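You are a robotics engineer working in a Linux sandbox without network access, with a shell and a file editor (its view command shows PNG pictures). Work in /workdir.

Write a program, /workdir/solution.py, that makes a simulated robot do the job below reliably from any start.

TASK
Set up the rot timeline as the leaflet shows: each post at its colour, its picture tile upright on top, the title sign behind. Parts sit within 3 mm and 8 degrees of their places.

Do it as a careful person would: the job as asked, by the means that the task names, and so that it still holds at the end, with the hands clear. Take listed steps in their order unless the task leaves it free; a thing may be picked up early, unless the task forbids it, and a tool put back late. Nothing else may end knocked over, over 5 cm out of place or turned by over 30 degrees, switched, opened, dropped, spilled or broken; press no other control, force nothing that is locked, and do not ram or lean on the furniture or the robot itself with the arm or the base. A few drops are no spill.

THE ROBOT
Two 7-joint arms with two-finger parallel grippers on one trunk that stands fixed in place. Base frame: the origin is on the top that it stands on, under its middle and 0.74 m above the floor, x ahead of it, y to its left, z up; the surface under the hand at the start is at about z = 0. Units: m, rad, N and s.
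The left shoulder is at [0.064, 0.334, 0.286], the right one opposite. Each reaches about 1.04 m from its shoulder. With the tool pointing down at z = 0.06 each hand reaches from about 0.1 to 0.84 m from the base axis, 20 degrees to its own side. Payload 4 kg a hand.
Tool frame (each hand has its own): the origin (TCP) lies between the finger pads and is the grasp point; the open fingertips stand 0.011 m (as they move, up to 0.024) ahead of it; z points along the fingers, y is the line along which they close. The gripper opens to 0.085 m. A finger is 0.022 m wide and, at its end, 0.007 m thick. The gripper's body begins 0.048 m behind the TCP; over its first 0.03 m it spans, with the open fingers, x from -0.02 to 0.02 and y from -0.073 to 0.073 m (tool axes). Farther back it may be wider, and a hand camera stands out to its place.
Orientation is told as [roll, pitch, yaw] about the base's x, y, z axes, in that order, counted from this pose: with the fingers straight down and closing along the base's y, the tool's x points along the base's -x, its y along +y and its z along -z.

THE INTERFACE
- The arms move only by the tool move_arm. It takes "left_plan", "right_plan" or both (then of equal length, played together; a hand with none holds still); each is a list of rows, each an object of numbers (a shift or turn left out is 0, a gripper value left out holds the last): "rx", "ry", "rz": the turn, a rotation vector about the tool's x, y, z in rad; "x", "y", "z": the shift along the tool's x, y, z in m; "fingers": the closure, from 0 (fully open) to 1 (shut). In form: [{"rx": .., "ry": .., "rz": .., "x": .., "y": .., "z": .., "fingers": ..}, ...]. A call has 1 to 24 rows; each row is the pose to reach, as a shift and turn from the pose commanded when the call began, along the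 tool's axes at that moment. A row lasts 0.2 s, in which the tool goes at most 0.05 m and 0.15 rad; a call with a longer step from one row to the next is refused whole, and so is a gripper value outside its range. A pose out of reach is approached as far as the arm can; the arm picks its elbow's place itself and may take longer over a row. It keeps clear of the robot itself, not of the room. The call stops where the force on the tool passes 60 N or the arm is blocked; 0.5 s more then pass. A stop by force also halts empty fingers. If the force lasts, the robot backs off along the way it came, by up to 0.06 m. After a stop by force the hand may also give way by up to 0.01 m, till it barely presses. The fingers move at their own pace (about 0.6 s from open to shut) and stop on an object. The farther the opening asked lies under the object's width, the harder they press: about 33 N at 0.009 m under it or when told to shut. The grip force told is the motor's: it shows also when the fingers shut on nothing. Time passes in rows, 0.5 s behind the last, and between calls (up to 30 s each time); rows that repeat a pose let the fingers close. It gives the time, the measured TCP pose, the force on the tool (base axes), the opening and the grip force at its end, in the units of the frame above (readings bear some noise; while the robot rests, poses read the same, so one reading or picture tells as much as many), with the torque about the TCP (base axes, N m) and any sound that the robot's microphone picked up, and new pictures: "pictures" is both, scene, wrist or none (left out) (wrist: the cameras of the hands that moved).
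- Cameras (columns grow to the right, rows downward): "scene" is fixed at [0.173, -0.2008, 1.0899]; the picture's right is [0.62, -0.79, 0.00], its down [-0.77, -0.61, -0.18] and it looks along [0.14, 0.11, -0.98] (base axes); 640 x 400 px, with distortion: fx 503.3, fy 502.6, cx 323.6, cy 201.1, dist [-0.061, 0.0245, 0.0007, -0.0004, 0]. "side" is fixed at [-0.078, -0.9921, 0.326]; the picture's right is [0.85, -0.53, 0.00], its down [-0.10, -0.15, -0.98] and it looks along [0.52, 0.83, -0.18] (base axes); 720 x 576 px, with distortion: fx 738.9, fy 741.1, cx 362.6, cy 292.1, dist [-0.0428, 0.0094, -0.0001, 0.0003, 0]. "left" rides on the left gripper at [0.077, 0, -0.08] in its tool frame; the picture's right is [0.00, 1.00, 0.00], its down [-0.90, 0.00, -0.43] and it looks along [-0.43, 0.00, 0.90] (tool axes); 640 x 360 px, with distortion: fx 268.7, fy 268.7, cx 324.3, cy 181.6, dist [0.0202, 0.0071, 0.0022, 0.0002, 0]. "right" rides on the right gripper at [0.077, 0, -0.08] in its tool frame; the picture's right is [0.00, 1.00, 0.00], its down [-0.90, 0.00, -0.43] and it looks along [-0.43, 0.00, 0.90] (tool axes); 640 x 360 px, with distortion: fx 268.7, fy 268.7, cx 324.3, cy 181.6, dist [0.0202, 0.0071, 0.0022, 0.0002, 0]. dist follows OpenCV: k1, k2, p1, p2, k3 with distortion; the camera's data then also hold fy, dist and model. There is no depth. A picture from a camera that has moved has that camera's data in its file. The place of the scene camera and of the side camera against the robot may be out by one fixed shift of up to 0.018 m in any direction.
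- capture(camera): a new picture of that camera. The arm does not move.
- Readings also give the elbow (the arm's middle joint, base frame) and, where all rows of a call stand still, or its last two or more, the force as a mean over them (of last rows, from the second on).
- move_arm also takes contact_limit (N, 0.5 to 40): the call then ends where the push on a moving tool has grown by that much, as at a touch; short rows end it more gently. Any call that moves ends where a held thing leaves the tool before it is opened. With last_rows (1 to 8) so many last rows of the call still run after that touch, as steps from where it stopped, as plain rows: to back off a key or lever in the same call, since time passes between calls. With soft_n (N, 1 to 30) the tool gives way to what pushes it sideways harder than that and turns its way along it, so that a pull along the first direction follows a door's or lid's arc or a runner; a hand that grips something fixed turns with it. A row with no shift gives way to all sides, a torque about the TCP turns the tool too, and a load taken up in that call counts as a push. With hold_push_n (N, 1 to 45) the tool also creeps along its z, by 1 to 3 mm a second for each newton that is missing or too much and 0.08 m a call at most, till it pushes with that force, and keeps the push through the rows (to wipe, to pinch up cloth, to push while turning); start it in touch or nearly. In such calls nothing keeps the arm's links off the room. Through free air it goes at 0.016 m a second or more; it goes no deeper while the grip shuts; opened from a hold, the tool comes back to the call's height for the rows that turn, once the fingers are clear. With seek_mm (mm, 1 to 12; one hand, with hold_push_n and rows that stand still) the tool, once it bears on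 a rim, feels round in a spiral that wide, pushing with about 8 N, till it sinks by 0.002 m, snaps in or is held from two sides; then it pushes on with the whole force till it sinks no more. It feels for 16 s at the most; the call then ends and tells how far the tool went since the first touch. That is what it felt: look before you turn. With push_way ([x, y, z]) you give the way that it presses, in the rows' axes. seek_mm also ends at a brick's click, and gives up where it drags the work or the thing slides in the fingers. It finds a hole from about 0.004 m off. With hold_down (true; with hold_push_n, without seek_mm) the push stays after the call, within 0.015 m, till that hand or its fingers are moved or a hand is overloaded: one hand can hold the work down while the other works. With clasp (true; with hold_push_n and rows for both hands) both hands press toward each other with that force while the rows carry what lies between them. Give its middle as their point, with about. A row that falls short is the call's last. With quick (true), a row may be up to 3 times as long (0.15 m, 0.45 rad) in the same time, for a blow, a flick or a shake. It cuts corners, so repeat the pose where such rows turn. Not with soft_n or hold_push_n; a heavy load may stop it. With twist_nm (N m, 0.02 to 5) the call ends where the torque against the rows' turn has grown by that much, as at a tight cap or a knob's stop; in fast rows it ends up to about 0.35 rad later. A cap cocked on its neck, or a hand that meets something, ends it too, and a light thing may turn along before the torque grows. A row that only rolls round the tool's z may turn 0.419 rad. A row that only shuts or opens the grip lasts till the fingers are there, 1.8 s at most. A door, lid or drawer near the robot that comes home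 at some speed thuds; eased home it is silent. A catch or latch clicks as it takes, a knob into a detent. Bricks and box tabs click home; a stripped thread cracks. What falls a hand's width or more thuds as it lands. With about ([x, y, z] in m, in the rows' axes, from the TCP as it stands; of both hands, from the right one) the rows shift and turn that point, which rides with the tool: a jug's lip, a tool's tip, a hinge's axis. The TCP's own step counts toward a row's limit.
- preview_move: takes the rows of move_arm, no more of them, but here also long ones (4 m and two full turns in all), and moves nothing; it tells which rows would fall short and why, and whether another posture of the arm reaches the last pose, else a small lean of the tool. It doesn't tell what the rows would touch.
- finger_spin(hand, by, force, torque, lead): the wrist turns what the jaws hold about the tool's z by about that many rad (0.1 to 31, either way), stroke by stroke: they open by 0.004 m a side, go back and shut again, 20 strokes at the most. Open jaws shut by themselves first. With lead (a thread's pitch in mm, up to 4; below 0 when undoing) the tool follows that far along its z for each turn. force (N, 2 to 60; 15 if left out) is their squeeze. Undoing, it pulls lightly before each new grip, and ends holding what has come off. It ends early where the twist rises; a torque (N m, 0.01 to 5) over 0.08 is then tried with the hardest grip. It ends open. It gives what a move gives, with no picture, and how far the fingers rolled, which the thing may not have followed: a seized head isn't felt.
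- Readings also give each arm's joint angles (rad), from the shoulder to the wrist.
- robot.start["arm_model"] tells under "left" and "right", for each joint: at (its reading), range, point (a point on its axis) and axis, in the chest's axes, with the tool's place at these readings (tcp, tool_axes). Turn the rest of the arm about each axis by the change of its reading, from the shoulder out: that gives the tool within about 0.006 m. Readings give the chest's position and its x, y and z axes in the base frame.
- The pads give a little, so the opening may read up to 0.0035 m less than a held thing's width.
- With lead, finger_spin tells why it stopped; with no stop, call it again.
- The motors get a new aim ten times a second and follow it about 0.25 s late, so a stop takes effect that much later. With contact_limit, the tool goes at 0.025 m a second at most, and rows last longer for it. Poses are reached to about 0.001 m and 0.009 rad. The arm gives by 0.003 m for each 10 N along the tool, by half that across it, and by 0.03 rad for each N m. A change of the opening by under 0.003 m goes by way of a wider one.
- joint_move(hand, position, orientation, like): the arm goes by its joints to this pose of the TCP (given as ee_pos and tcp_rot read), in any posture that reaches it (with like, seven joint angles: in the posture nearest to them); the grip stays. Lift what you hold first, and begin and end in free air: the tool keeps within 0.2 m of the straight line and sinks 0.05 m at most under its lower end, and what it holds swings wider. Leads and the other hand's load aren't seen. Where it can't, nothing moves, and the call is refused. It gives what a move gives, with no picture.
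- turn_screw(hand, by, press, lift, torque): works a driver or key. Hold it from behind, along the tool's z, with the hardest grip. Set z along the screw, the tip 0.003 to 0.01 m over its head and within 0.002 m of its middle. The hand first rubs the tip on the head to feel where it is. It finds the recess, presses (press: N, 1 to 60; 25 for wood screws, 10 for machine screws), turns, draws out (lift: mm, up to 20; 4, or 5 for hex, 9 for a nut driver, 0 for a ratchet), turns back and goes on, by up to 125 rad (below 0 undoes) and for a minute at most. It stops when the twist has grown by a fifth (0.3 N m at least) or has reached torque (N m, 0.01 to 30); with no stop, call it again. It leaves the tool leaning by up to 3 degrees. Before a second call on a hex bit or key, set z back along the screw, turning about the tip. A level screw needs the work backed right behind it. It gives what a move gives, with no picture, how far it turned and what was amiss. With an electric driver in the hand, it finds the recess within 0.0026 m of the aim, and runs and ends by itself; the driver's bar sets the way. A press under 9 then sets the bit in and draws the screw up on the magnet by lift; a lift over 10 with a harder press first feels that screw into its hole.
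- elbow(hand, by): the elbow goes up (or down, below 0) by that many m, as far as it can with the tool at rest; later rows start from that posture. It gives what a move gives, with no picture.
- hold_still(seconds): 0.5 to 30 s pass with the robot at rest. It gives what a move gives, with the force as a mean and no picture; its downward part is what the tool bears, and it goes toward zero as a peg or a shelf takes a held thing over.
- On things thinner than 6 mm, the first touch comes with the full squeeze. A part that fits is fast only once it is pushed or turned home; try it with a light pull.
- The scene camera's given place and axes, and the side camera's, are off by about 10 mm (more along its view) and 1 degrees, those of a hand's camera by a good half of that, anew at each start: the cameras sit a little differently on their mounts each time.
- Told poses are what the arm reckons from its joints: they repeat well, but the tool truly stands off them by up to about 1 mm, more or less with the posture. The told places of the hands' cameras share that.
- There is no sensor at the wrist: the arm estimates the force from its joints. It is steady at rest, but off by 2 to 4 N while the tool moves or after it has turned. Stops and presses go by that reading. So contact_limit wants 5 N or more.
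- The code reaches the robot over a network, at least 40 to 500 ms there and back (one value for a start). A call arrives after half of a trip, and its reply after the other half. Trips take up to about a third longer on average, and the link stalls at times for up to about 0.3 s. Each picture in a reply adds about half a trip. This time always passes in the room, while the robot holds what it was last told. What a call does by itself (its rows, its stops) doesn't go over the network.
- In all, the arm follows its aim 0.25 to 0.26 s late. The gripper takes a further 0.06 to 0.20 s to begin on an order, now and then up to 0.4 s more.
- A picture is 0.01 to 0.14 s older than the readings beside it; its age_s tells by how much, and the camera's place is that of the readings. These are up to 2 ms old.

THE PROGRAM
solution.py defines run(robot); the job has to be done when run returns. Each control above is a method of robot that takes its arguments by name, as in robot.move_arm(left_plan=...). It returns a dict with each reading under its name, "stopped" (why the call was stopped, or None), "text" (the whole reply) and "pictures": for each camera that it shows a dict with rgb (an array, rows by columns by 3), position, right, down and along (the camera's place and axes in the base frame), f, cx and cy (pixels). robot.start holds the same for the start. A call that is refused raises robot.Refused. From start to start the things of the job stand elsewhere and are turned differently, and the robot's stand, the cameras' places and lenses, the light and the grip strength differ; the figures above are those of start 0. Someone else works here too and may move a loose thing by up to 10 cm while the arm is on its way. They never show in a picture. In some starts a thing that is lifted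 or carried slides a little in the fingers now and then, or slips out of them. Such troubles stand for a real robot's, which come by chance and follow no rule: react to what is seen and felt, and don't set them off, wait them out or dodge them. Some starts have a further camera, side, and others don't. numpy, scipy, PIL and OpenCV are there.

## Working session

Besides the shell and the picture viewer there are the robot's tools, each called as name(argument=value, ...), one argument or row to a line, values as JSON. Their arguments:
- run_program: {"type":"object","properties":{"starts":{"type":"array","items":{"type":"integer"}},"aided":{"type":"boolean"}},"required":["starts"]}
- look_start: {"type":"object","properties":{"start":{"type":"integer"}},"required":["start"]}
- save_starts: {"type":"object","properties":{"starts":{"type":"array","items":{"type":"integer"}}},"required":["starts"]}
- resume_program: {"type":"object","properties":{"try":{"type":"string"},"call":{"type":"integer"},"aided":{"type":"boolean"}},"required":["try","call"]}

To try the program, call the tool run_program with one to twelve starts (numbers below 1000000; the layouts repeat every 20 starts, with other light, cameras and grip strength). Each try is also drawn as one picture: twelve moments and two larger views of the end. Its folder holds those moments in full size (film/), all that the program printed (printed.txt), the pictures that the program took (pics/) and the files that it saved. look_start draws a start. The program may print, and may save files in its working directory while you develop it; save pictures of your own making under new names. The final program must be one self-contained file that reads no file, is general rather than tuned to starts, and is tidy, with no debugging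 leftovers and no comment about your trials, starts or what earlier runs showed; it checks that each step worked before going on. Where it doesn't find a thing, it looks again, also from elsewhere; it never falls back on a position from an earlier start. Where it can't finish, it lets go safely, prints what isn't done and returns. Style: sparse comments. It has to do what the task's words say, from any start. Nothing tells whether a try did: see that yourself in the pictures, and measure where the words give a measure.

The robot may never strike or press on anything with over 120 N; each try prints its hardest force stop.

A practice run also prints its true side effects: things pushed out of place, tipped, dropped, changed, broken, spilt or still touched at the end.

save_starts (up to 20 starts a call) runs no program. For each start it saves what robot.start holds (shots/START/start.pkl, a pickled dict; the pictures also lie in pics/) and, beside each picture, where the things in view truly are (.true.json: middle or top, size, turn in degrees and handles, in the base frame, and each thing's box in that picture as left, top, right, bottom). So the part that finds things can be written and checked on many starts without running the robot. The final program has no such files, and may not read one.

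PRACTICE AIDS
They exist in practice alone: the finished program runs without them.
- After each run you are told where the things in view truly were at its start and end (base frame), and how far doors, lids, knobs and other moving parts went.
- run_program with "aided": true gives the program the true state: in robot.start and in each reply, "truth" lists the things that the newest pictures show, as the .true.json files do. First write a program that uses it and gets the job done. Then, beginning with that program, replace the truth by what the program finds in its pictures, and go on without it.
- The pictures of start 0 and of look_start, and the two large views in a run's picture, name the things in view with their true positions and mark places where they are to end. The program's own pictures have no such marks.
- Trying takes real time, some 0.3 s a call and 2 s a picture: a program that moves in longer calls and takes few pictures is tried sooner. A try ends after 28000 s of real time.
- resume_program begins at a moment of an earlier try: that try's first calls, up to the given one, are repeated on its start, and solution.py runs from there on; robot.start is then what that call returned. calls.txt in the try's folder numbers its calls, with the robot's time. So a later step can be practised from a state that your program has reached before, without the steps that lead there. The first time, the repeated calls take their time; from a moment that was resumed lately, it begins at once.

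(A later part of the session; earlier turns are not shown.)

View /workdir/pics/a.png

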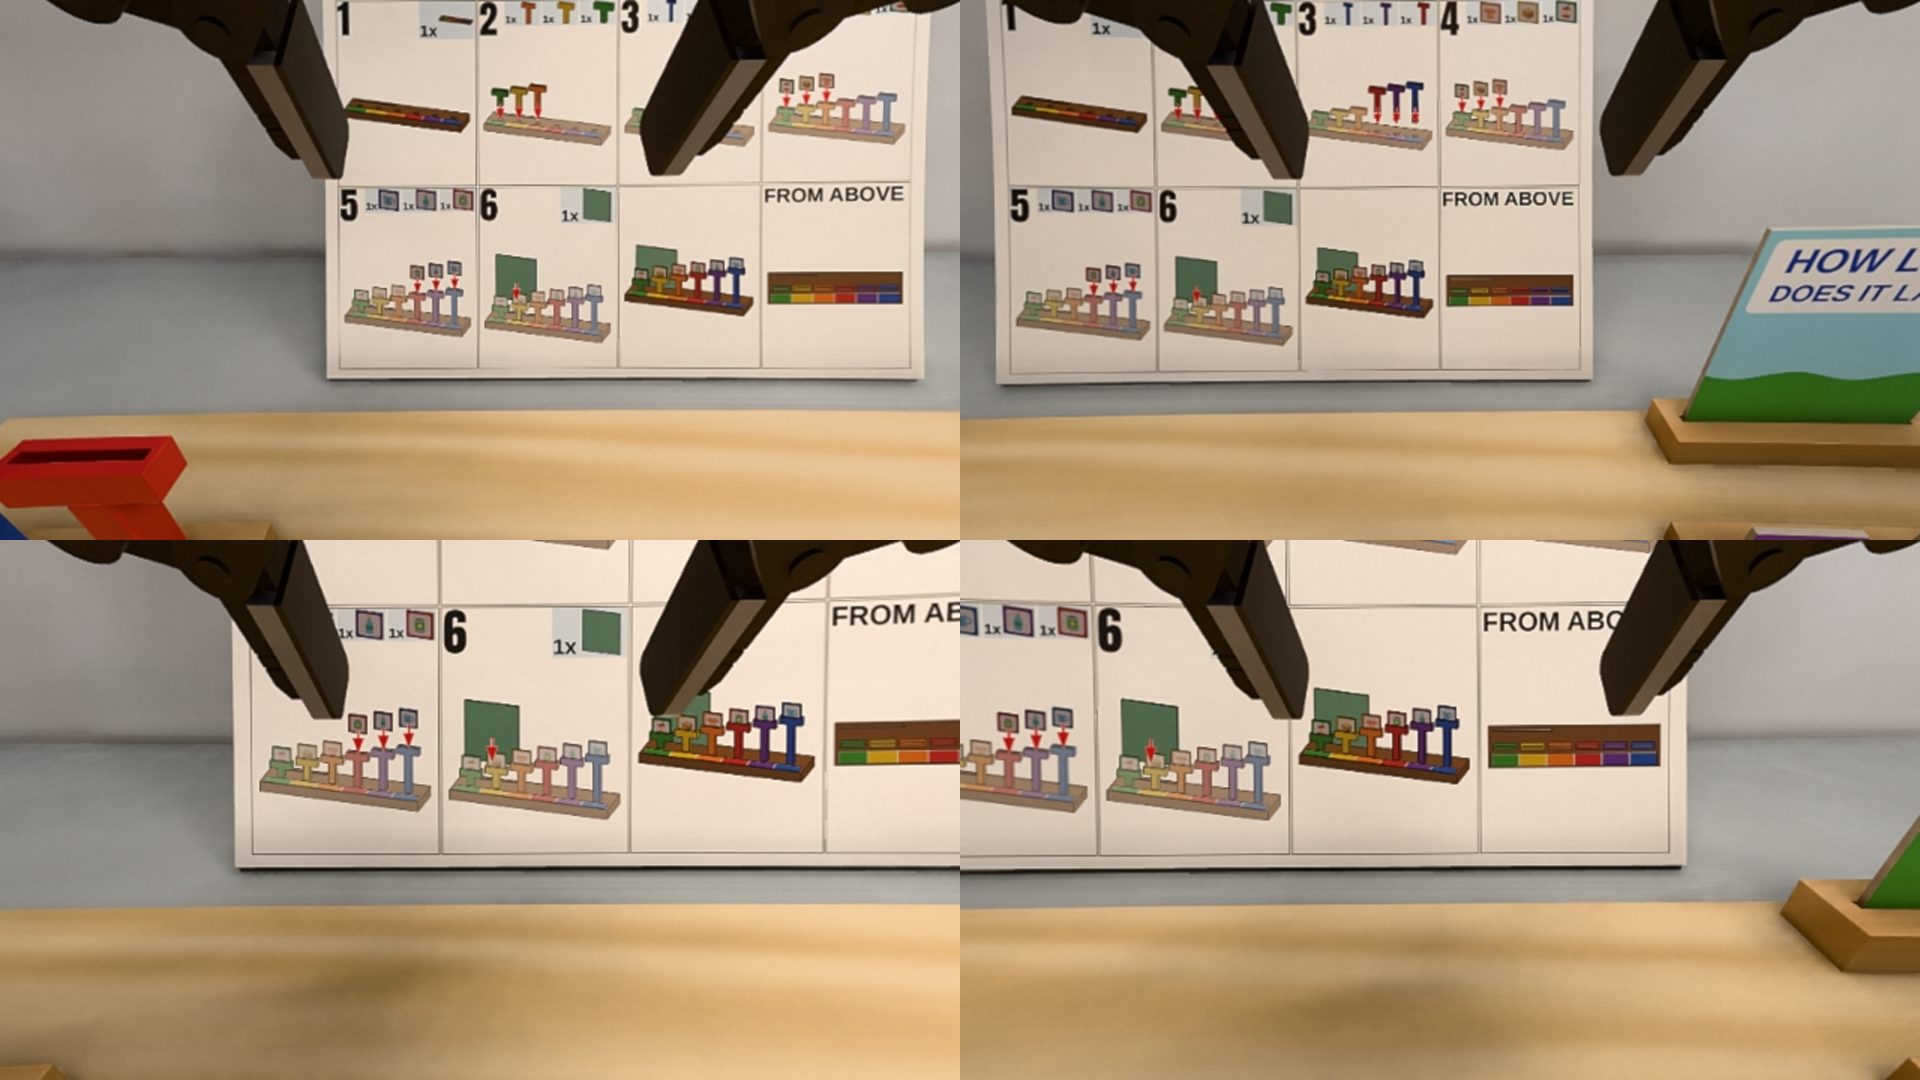

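View /workdir/pics/b.png

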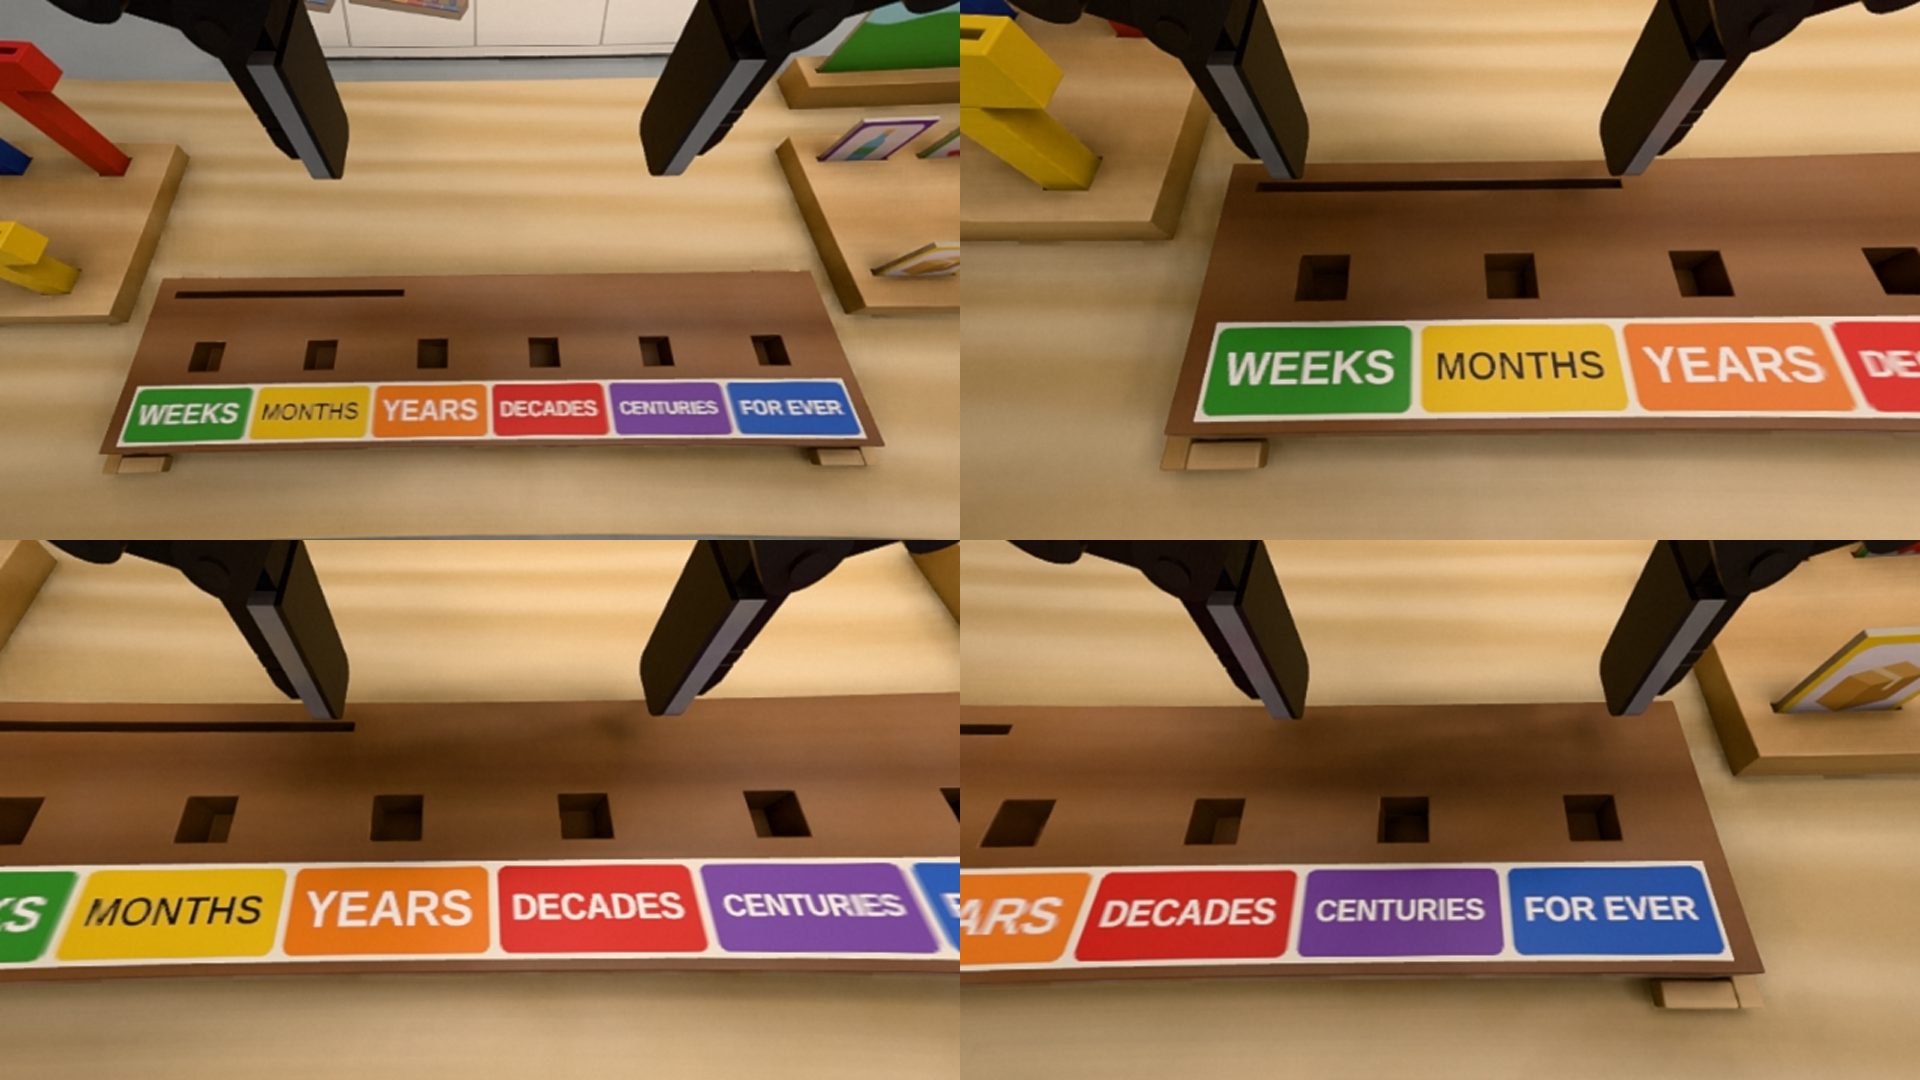

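View /workdir/pics/c.png

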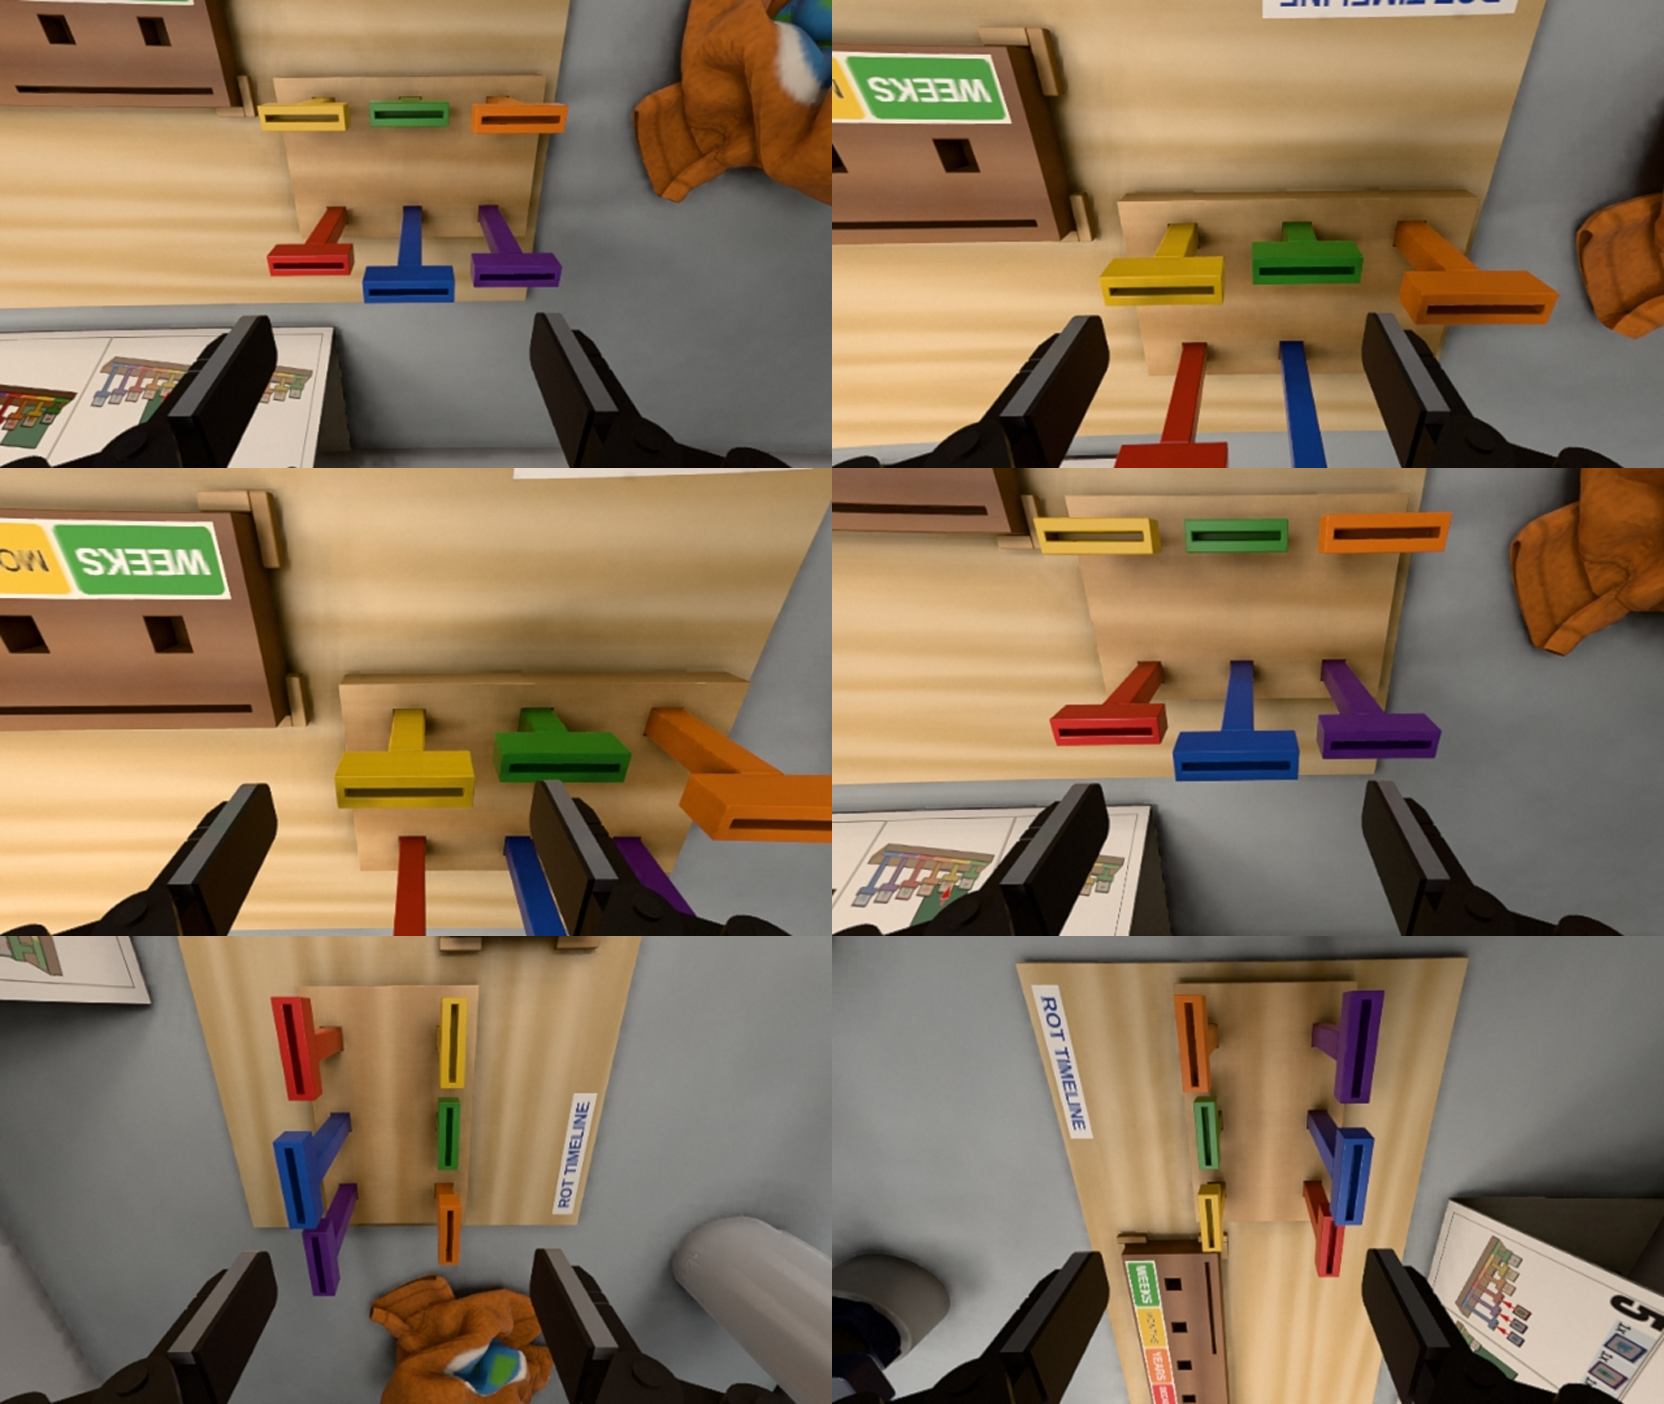

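View /workdir/pics/d.png

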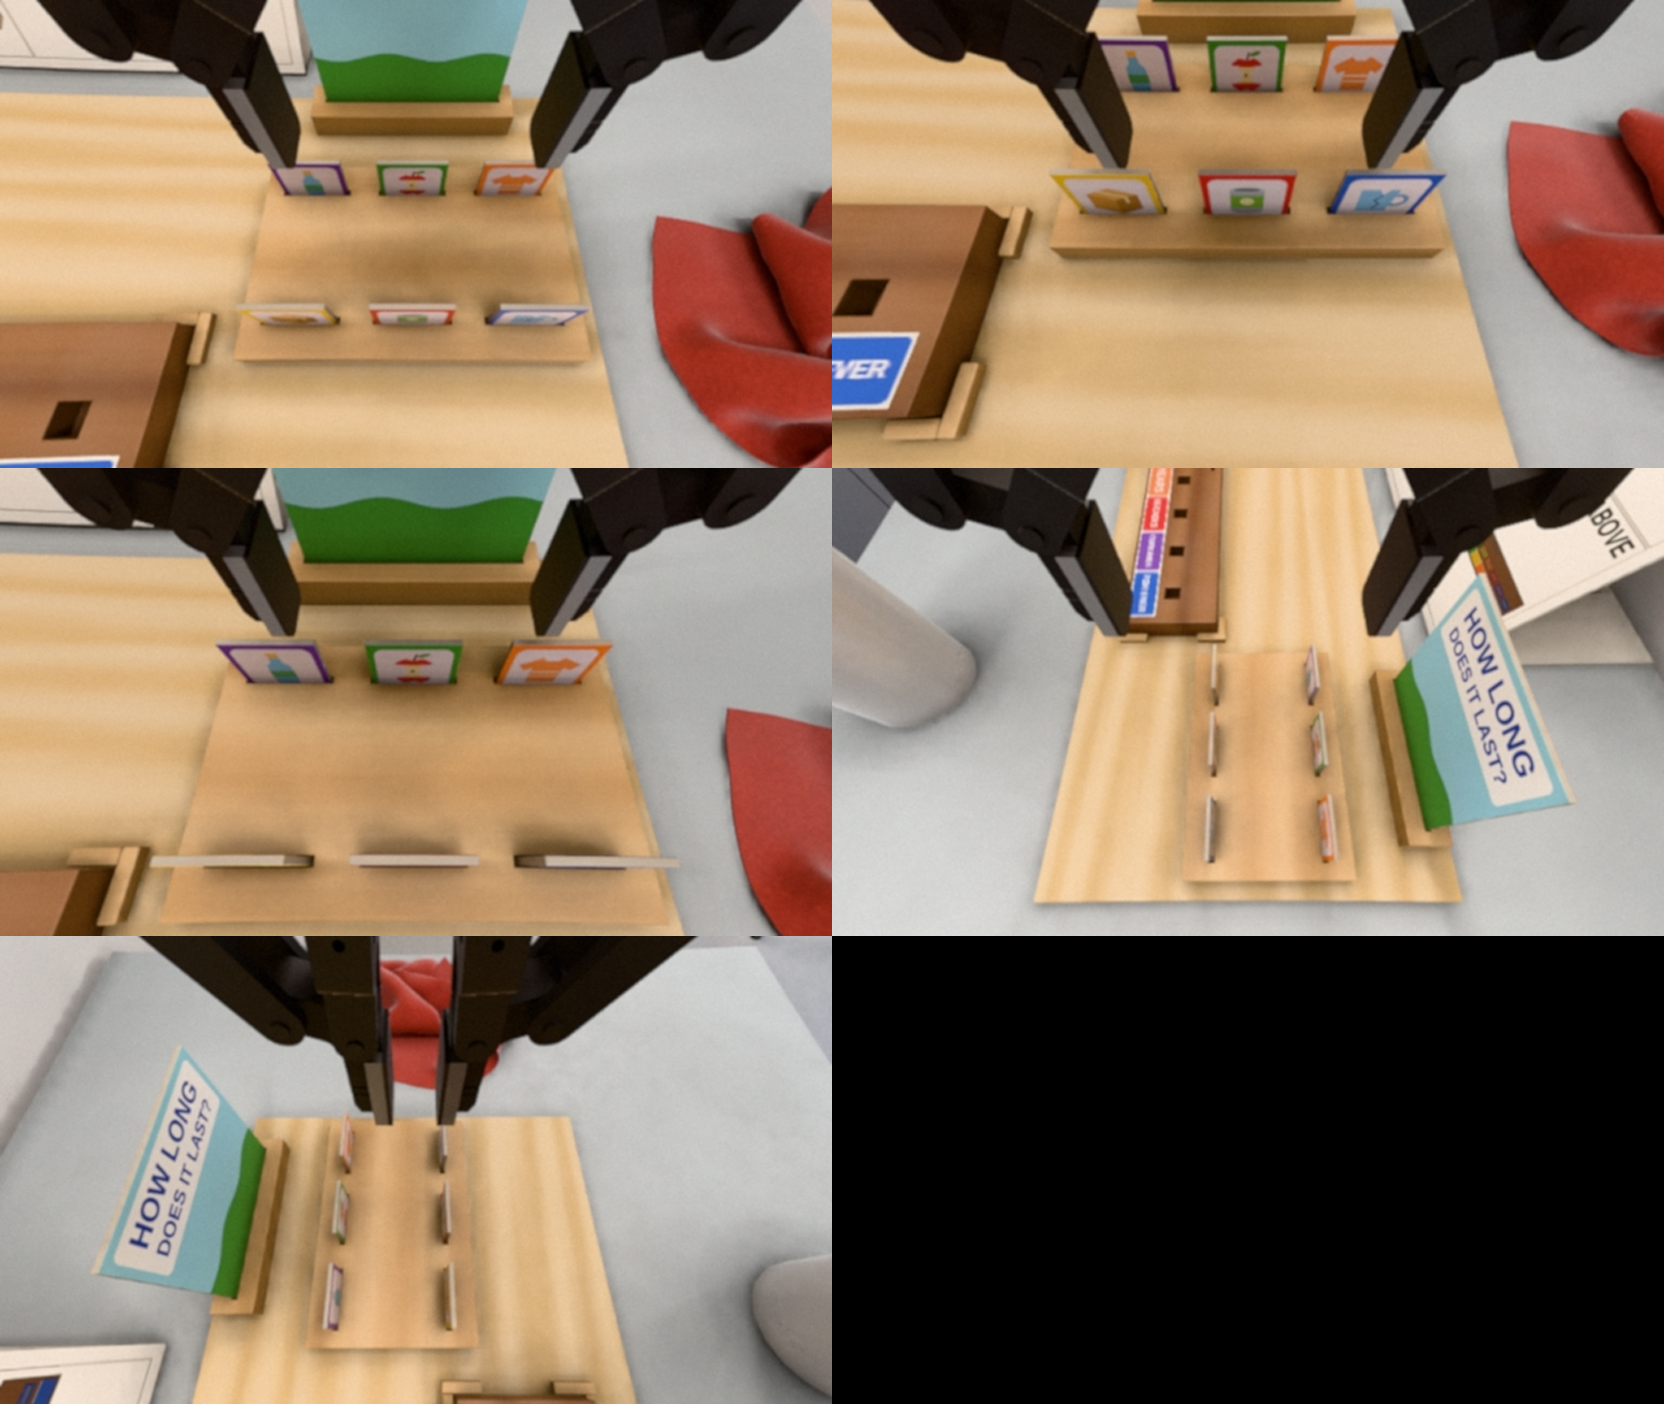

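```bash
cd /workdir; cat > dev/vis.py <<'E'
import numpy as np, cv2, pickle
from scipy.spatial.transform import Rotation as Rot
from scipy.ndimage import map_coordinates, gaussian_filter1d
from scipy.optimize import least_squares
class View:
    def __init__(s,pic,mount=None):
        s.rgb=np.ascontiguousarray(pic['rgb']); s.img=cv2.GaussianBlur(s.rgb.astype(np.float32),(0,0),0.6)
        s.p=np.array(pic['position'],float); u,_,vt=np.linalg.svd(np.array([pic['right'],pic['down'],pic['along']],float).T); s.R=u@vt
        s.f=np.array([pic['f'],pic.get('fy',pic['f'])]); s.c=np.array([pic['cx'],pic['cy']]); s.d=np.array(pic.get('dist',[0]*5),float)
        s.mount=np.zeros(6) if mount is None else mount
    def pose(s,m=None):
        m=s.mount if m is None else m
        return s.p+s.R@m[:3], s.R@Rot.from_rotvec(m[3:6]).as_matrix()
    def proj(s,P,m=None):
        p,R=s.pose(m); q=(P-p)@R; z=np.maximum(q[...,2],1e-3); x,y=q[...,0]/z,q[...,1]/z; r=np.minimum(x*x+y*y,4)
        k1,k2,p1,p2,k3=s.d; g=1+r*(k1+r*(k2+r*k3))
        uv=np.stack([x*g+2*p1*x*y+p2*(r+2*x*x),y*g+p1*(r+2*y*y)+2*p2*x*y],-1)*s.f
        if m is not None and len(m)>6: uv=uv*(1+m[6])+m[7:9]
        return uv+s.c
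    def sample(s,uv):
        return np.stack([map_coordinates(s.img[...,k],[uv[...,1],uv[...,0]],order=1,cval=np.nan) for k in range(3)],-1)
def load(f):
    r=pickle.load(open(f,'rb')); return View(list(r['pictures'].values())[0])
def ortho(v,o,a,b,ra,rb,res):
    A,B=np.meshgrid(np.arange(*ra,res),np.arange(*rb,res))
    P=np.array(o)+A[...,None]*np.array(a)+B[...,None]*np.array(b)
    uv=v.proj(P).astype(np.float32)
    return cv2.remap(v.rgb,uv[...,0],uv[...,1],cv2.INTER_CUBIC)
def rect(c,sx,sy):
    c=np.array(c,float); P=[c+[a*sx/2,b*sy/2,0] for a,b in [(-1,-1),(1,-1),(1,1),(-1,1)]]
    return [(P[i],P[(i+1)%4]) for i in range(4)]
def pts(segs,n,margin=0.15):
    P=[];D=[]
    for (a,b),k in zip(segs,n):
        t=np.linspace(margin,1-margin,k)[:,None]; P.append(a+(b-a)*t); D.append(np.tile((b-a)/np.linalg.norm(b-a),(k,1)))
    return np.vstack(P),np.vstack(D)
def find(v,P,D,rng,m):
    uv=v.proj(P,m); t=v.proj(P+D*1e-4,m)-uv; t/=np.linalg.norm(t,axis=1)[:,None]; n=np.c_[-t[:,1],t[:,0]]
    s=np.arange(-rng-1,rng+1.01,0.25)
    pr=np.mean([v.sample(uv[:,None]+s[None,:,None]*n[:,None]+k*t[:,None]) for k in (-1,0,1)],0)
    g=np.linalg.norm(gaussian_filter1d(pr,2,axis=1,order=1),axis=2)*4
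    ok=~np.isnan(g).any(1); g=np.nan_to_num(g)
    i=np.argmax(g[:,4:-4],1)+4; k=np.arange(len(i)); a,b,c=g[k,i-1],g[k,i],g[k,i+1]
    ok&=(b>=a)&(b>=c)&(b>6)
    off=s[i]+0.25*np.clip(0.5*(a-c)/np.minimum(a-2*b+c,-1e-6),-1,1)
    return uv+off[:,None]*n,n,ok
E
cat > dev/meas1.py <<'E'
import sys; sys.path.insert(0,'dev')
from vis import *
R='runs/003_start0/'
ims=[]
for n in ['base1','base2','base3','base4']:
    v=load(R+n+'.pkl'); im=ortho(v,[0.29,-0.11,0.03],[0,-1,0],[-1,0,0],(-0.2,0.2),(-0.055,0.055),0.00025)
    cv2.rectangle(im,(100,48),(1500,392),(0,255,255),1); ims.append(im)
cv2.imwrite('pics/a.png',np.vstack(ims)[:,:,::-1])
E
python3 dev/meas1.py
```

```text
(no output)
```

View /workdir/pics/a.png

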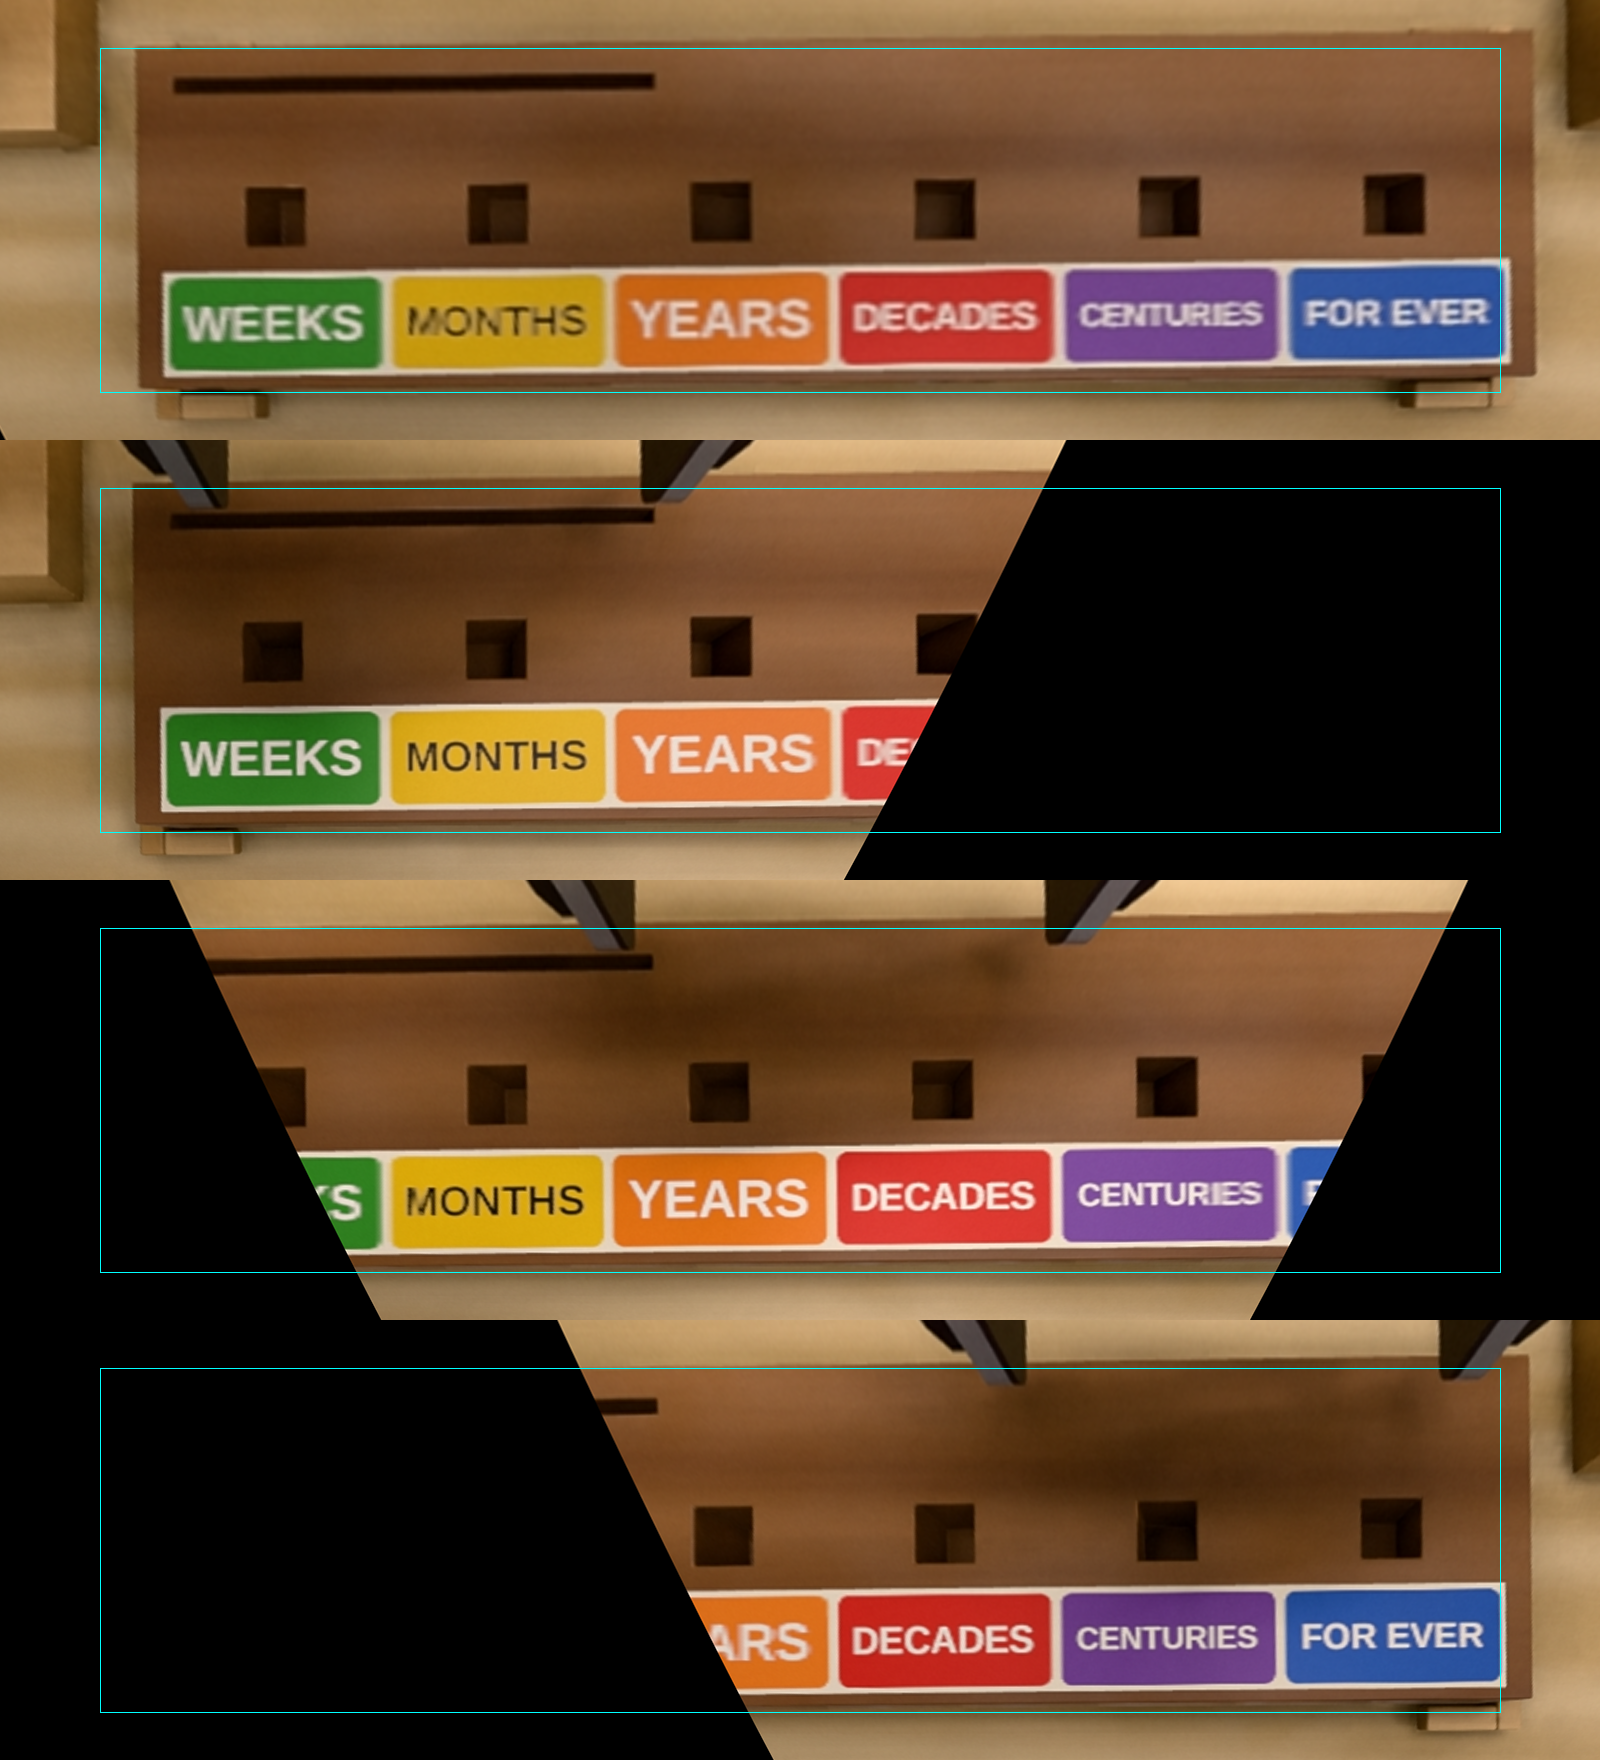

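```bash
cd /workdir; cat > dev/meas2.py <<'E'
import sys; sys.path.insert(0,'dev')
from vis import *
R='runs/003_start0/'
V=[load(R+n+'.pkl') for n in ['base1','base2','base3','base4','posts1','posts2','posts3','posts4','posts5','posts6']]
names='hx hw hl pitch sx sy sw sl lx lw ll wx ww wl psw psl phw phl'.split()
g0=np.array([0.001,0.015,0.015,0.056,0.033,0.1055,0.004,0.121,-0.027,0.023,0.053,-0.027,0.026,0.336,0.004,0.041,0.014,0.048])
posts=[(0.335,0.185,.059),(.335,.125,.073),(.335,.245,.087),(.415,.125,.101),(.415,.245,.115),(.415,.185,.129)]
def model(g):
    d=dict(zip(names,g)); o=np.array([0.29,-0.11,0.03]); S=[];N=[]
    for i in range(6):
        y=(2.5-i)*d['pitch']
        S+=rect(o+[d['hx'],y,0],d['hw'],d['hl']);N+=[5]*4
        S+=rect(o+[d['lx'],y,0],d['lw'],d['ll']);N+=[4,8,4,8]
    S+=rect(o+[d['sx'],d['sy'],0],d['sw'],d['sl']);N+=[1,20,1,20]
    S+=rect(o,0.086,0.35);N+=[10,20,10,20]
    for p in posts:
        S+=rect(p,d['psw'],d['psl']);N+=[1,8,1,8]
    return pts(S,N,0.2)
def vis(v,P,m):
    uv=v.proj(P,m); return (uv[:,1]<225)|((uv[:,0]>225)&(uv[:,0]<400))
m=np.array([0.0085,0.0,0,0,0,0,0,0,0]); m[0]=0.0085; m[5]=-0.009
from itertools import product
g=g0.copy()
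best=[]
P,D=model(g)
for dx,dy,rz in product([-.0085,.0085],[-.002,0,.002],[-.009,.009]):
    mm=np.array([dx,dy,0,0,0,rz]); best.append((sum(find(v,P,D,1,mm)[2].sum() for v in V[:4]),dx,dy,rz))
print(max(best)); _,m[0],m[1],m[5]=max(best)
ex=np.zeros((len(V),6))
for it,rng in enumerate([3,2,2,1.5,1.5,1.5,1.5]):
    P,D=model(g); obs=[]
    for k,v in enumerate(V):
        mm=m+np.r_[ex[k],0,0,0]; q,n,ok=find(v,P,D,rng,mm); obs.append((q,n,ok&vis(v,P,mm)))
    def res(x):
        P,_=model(x[9:9+len(g)]); e=x[9+len(g):].reshape(-1,6)
        r=[((v.proj(P[ok],x[:9]+np.r_[e[k],0,0,0])-q[ok])*n[ok]).sum(1) for k,(v,(q,n,ok)) in enumerate(zip(V,obs))]
        return np.concatenate(r+[(x[9:9+len(g)]-g0)/0.01,(e/([.0003]*3+[.001]*3)).ravel()*0.3,x[6:9]/[0.02,3,3]*0.3])
    s=least_squares(res,np.r_[m,g,ex.ravel()],loss='soft_l1',f_scale=0.3,x_scale=1e-3); m=s.x[:9];g=s.x[9:9+len(g)];ex=s.x[9+len(g):].reshape(-1,6)
    print(it,np.median(np.abs(s.fun)),(m*1000).round(2),[o[2].sum() for o in obs])
print(dict(zip(names,(g*1000).round(2).tolist()))); print((ex*1000).round(2))
ims=[]
for k,p in [(5,posts[1]),(6,posts[1]),(7,posts[5]),(7,posts[0]),(8,posts[1]),(9,posts[2])]:
    v=V[k]; v.mount=(m+np.r_[ex[k],0,0,0])[:6]
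    im=ortho(v,p,[0,-1,0],[-1,0,0],(-0.03,0.03),(-0.012,0.012),0.0001); 
    cv2.rectangle(im,(60,50),(540,190),(0,255,255),1);cv2.rectangle(im,(95,100),(505,140),(0,255,255),1); ims.append(im)
for k,p in [(6,posts[1]),(7,posts[5])]:
    v=V[k]
    im=ortho(v,np.array(p)-[0.007,0,0.016],[0,-1,0],[0,0,-1],(-0.03,0.03),(-0.024,0.024),0.0001); im[::50,::3]=255; im[::3,::50]=255; ims+= [im[:240],im[240:480]]
cv2.imwrite('pics/a.png',np.hstack([np.vstack(ims[:6]),np.vstack(ims[6:]+[ims[0]*0]*2)])[:,:,::-1])
E
python3 dev/meas2.py
```

```text
(np.int64(630), 0.0085, -0.002, 0.009)
0 0.13184169982456356 [ 8.0200e+00 -2.5000e+00 -3.2000e-01 -4.4700e+00  4.7000e-01  1.0410e+01
 -6.7200e+00  7.1486e+02  6.9568e+02] [np.int64(361), np.int64(207), np.int64(206), np.int64(182), np.int64(204), np.int64(137), np.int64(139), np.int64(136), np.int64(104), np.int64(301)]
1 0.11833114936205123 [ 7.60000e+00 -2.50000e+00 -9.70000e-01 -5.91000e+00  0.00000e+00
  1.06600e+01 -3.34000e+00  2.57100e+01  1.03906e+03] [np.int64(344), np.int64(218), np.int64(227), np.int64(192), np.int64(205), np.int64(141), np.int64(144), np.int64(139), np.int64(107), np.int64(335)]
2 0.11947651385701843 [ 7.5100e+00 -2.5500e+00 -1.0000e+00 -5.5300e+00 -7.0000e-02  1.0690e+01
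 -3.2800e+00 -1.5432e+02  8.8059e+02] [np.int64(340), np.int64(218), np.int64(229), np.int64(192), np.int64(205), np.int64(142), np.int64(144), np.int64(139), np.int64(107), np.int64(344)]
3 0.11903414040493164 [ 7.4700e+00 -2.5300e+00 -1.0200e+00 -5.6200e+00 -3.0000e-02  1.0690e+01
 -3.1700e+00 -2.1891e+02  9.4431e+02] [np.int64(365), np.int64(218), np.int64(230), np.int64(192), np.int64(205), np.int64(142), np.int64(144), np.int64(139), np.int64(108), np.int64(333)]
4 0.11773517201564329 [ 7.5100e+00 -2.5500e+00 -1.0600e+00 -5.6700e+00 -3.0000e-02  1.0670e+01
 -2.8900e+00 -1.6144e+02  9.1556e+02] [np.int64(365), np.int64(218), np.int64(230), np.int64(192), np.int64(205), np.int64(142), np.int64(144), np.int64(139), np.int64(107), np.int64(331)]
5 0.11742782231314618 [ 7.5000e+00 -2.5500e+00 -1.0900e+00 -5.6000e+00  2.0000e-02  1.0680e+01
 -2.7000e+00 -1.6260e+02  8.9163e+02] [np.int64(365), np.int64(218), np.int64(230), np.int64(192), np.int64(205), np.int64(142), np.int64(144), np.int64(139), np.int64(108), np.int64(329)]
6 0.1166130342697357 [ 7.5200e+00 -2.5600e+00 -1.0900e+00 -5.6600e+00 -1.0000e-02  1.0670e+01
 -2.6900e+00 -1.3705e+02  8.9070e+02] [np.int64(365), np.int64(218), np.int64(230), np.int64(192), np.int64(205), np.int64(142), np.int64(144), np.int64(139), np.int64(107), np.int64(329)]
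{'hx': -0.08, 'hw': 14.97, 'hl': 15.09, 'pitch': 56.06, 'sx': 32.98, 'sy': 105.08, 'sw': 3.99, 'sl': 121.25, 'lx': -27.72, 'lw': 24.54, 'll': 53.37, 'wx': -27.0, 'ww': 26.0, 'wl': 336.0, 'psw': 4.03, 'psl': 41.36, 'phw': 14.0, 'phl': 48.0}
[[ 0.02  0.18 -0.02  0.72  0.3   0.07]
 [ 0.53 -0.29  0.13 -1.51 -0.32  0.03]
 [-0.1   0.11 -0.17 -0.36  0.83  0.12]
 [-0.1  -0.15 -0.04 -1.49  0.88 -0.01]
 [ 0.16  0.09  0.04  1.15 -0.9   0.31]
 [ 0.1  -0.36 -0.01 -1.31  0.22  0.56]
 [ 0.12 -0.42  0.01 -1.68  0.31  0.98]
 [ 0.07  0.   -0.15  0.67 -0.18 -0.21]
 [-0.31  1.39  0.62  1.25 -0.36 -1.07]
 [-1.28  0.21 -0.1   5.52 -0.77 -1.16]]
```

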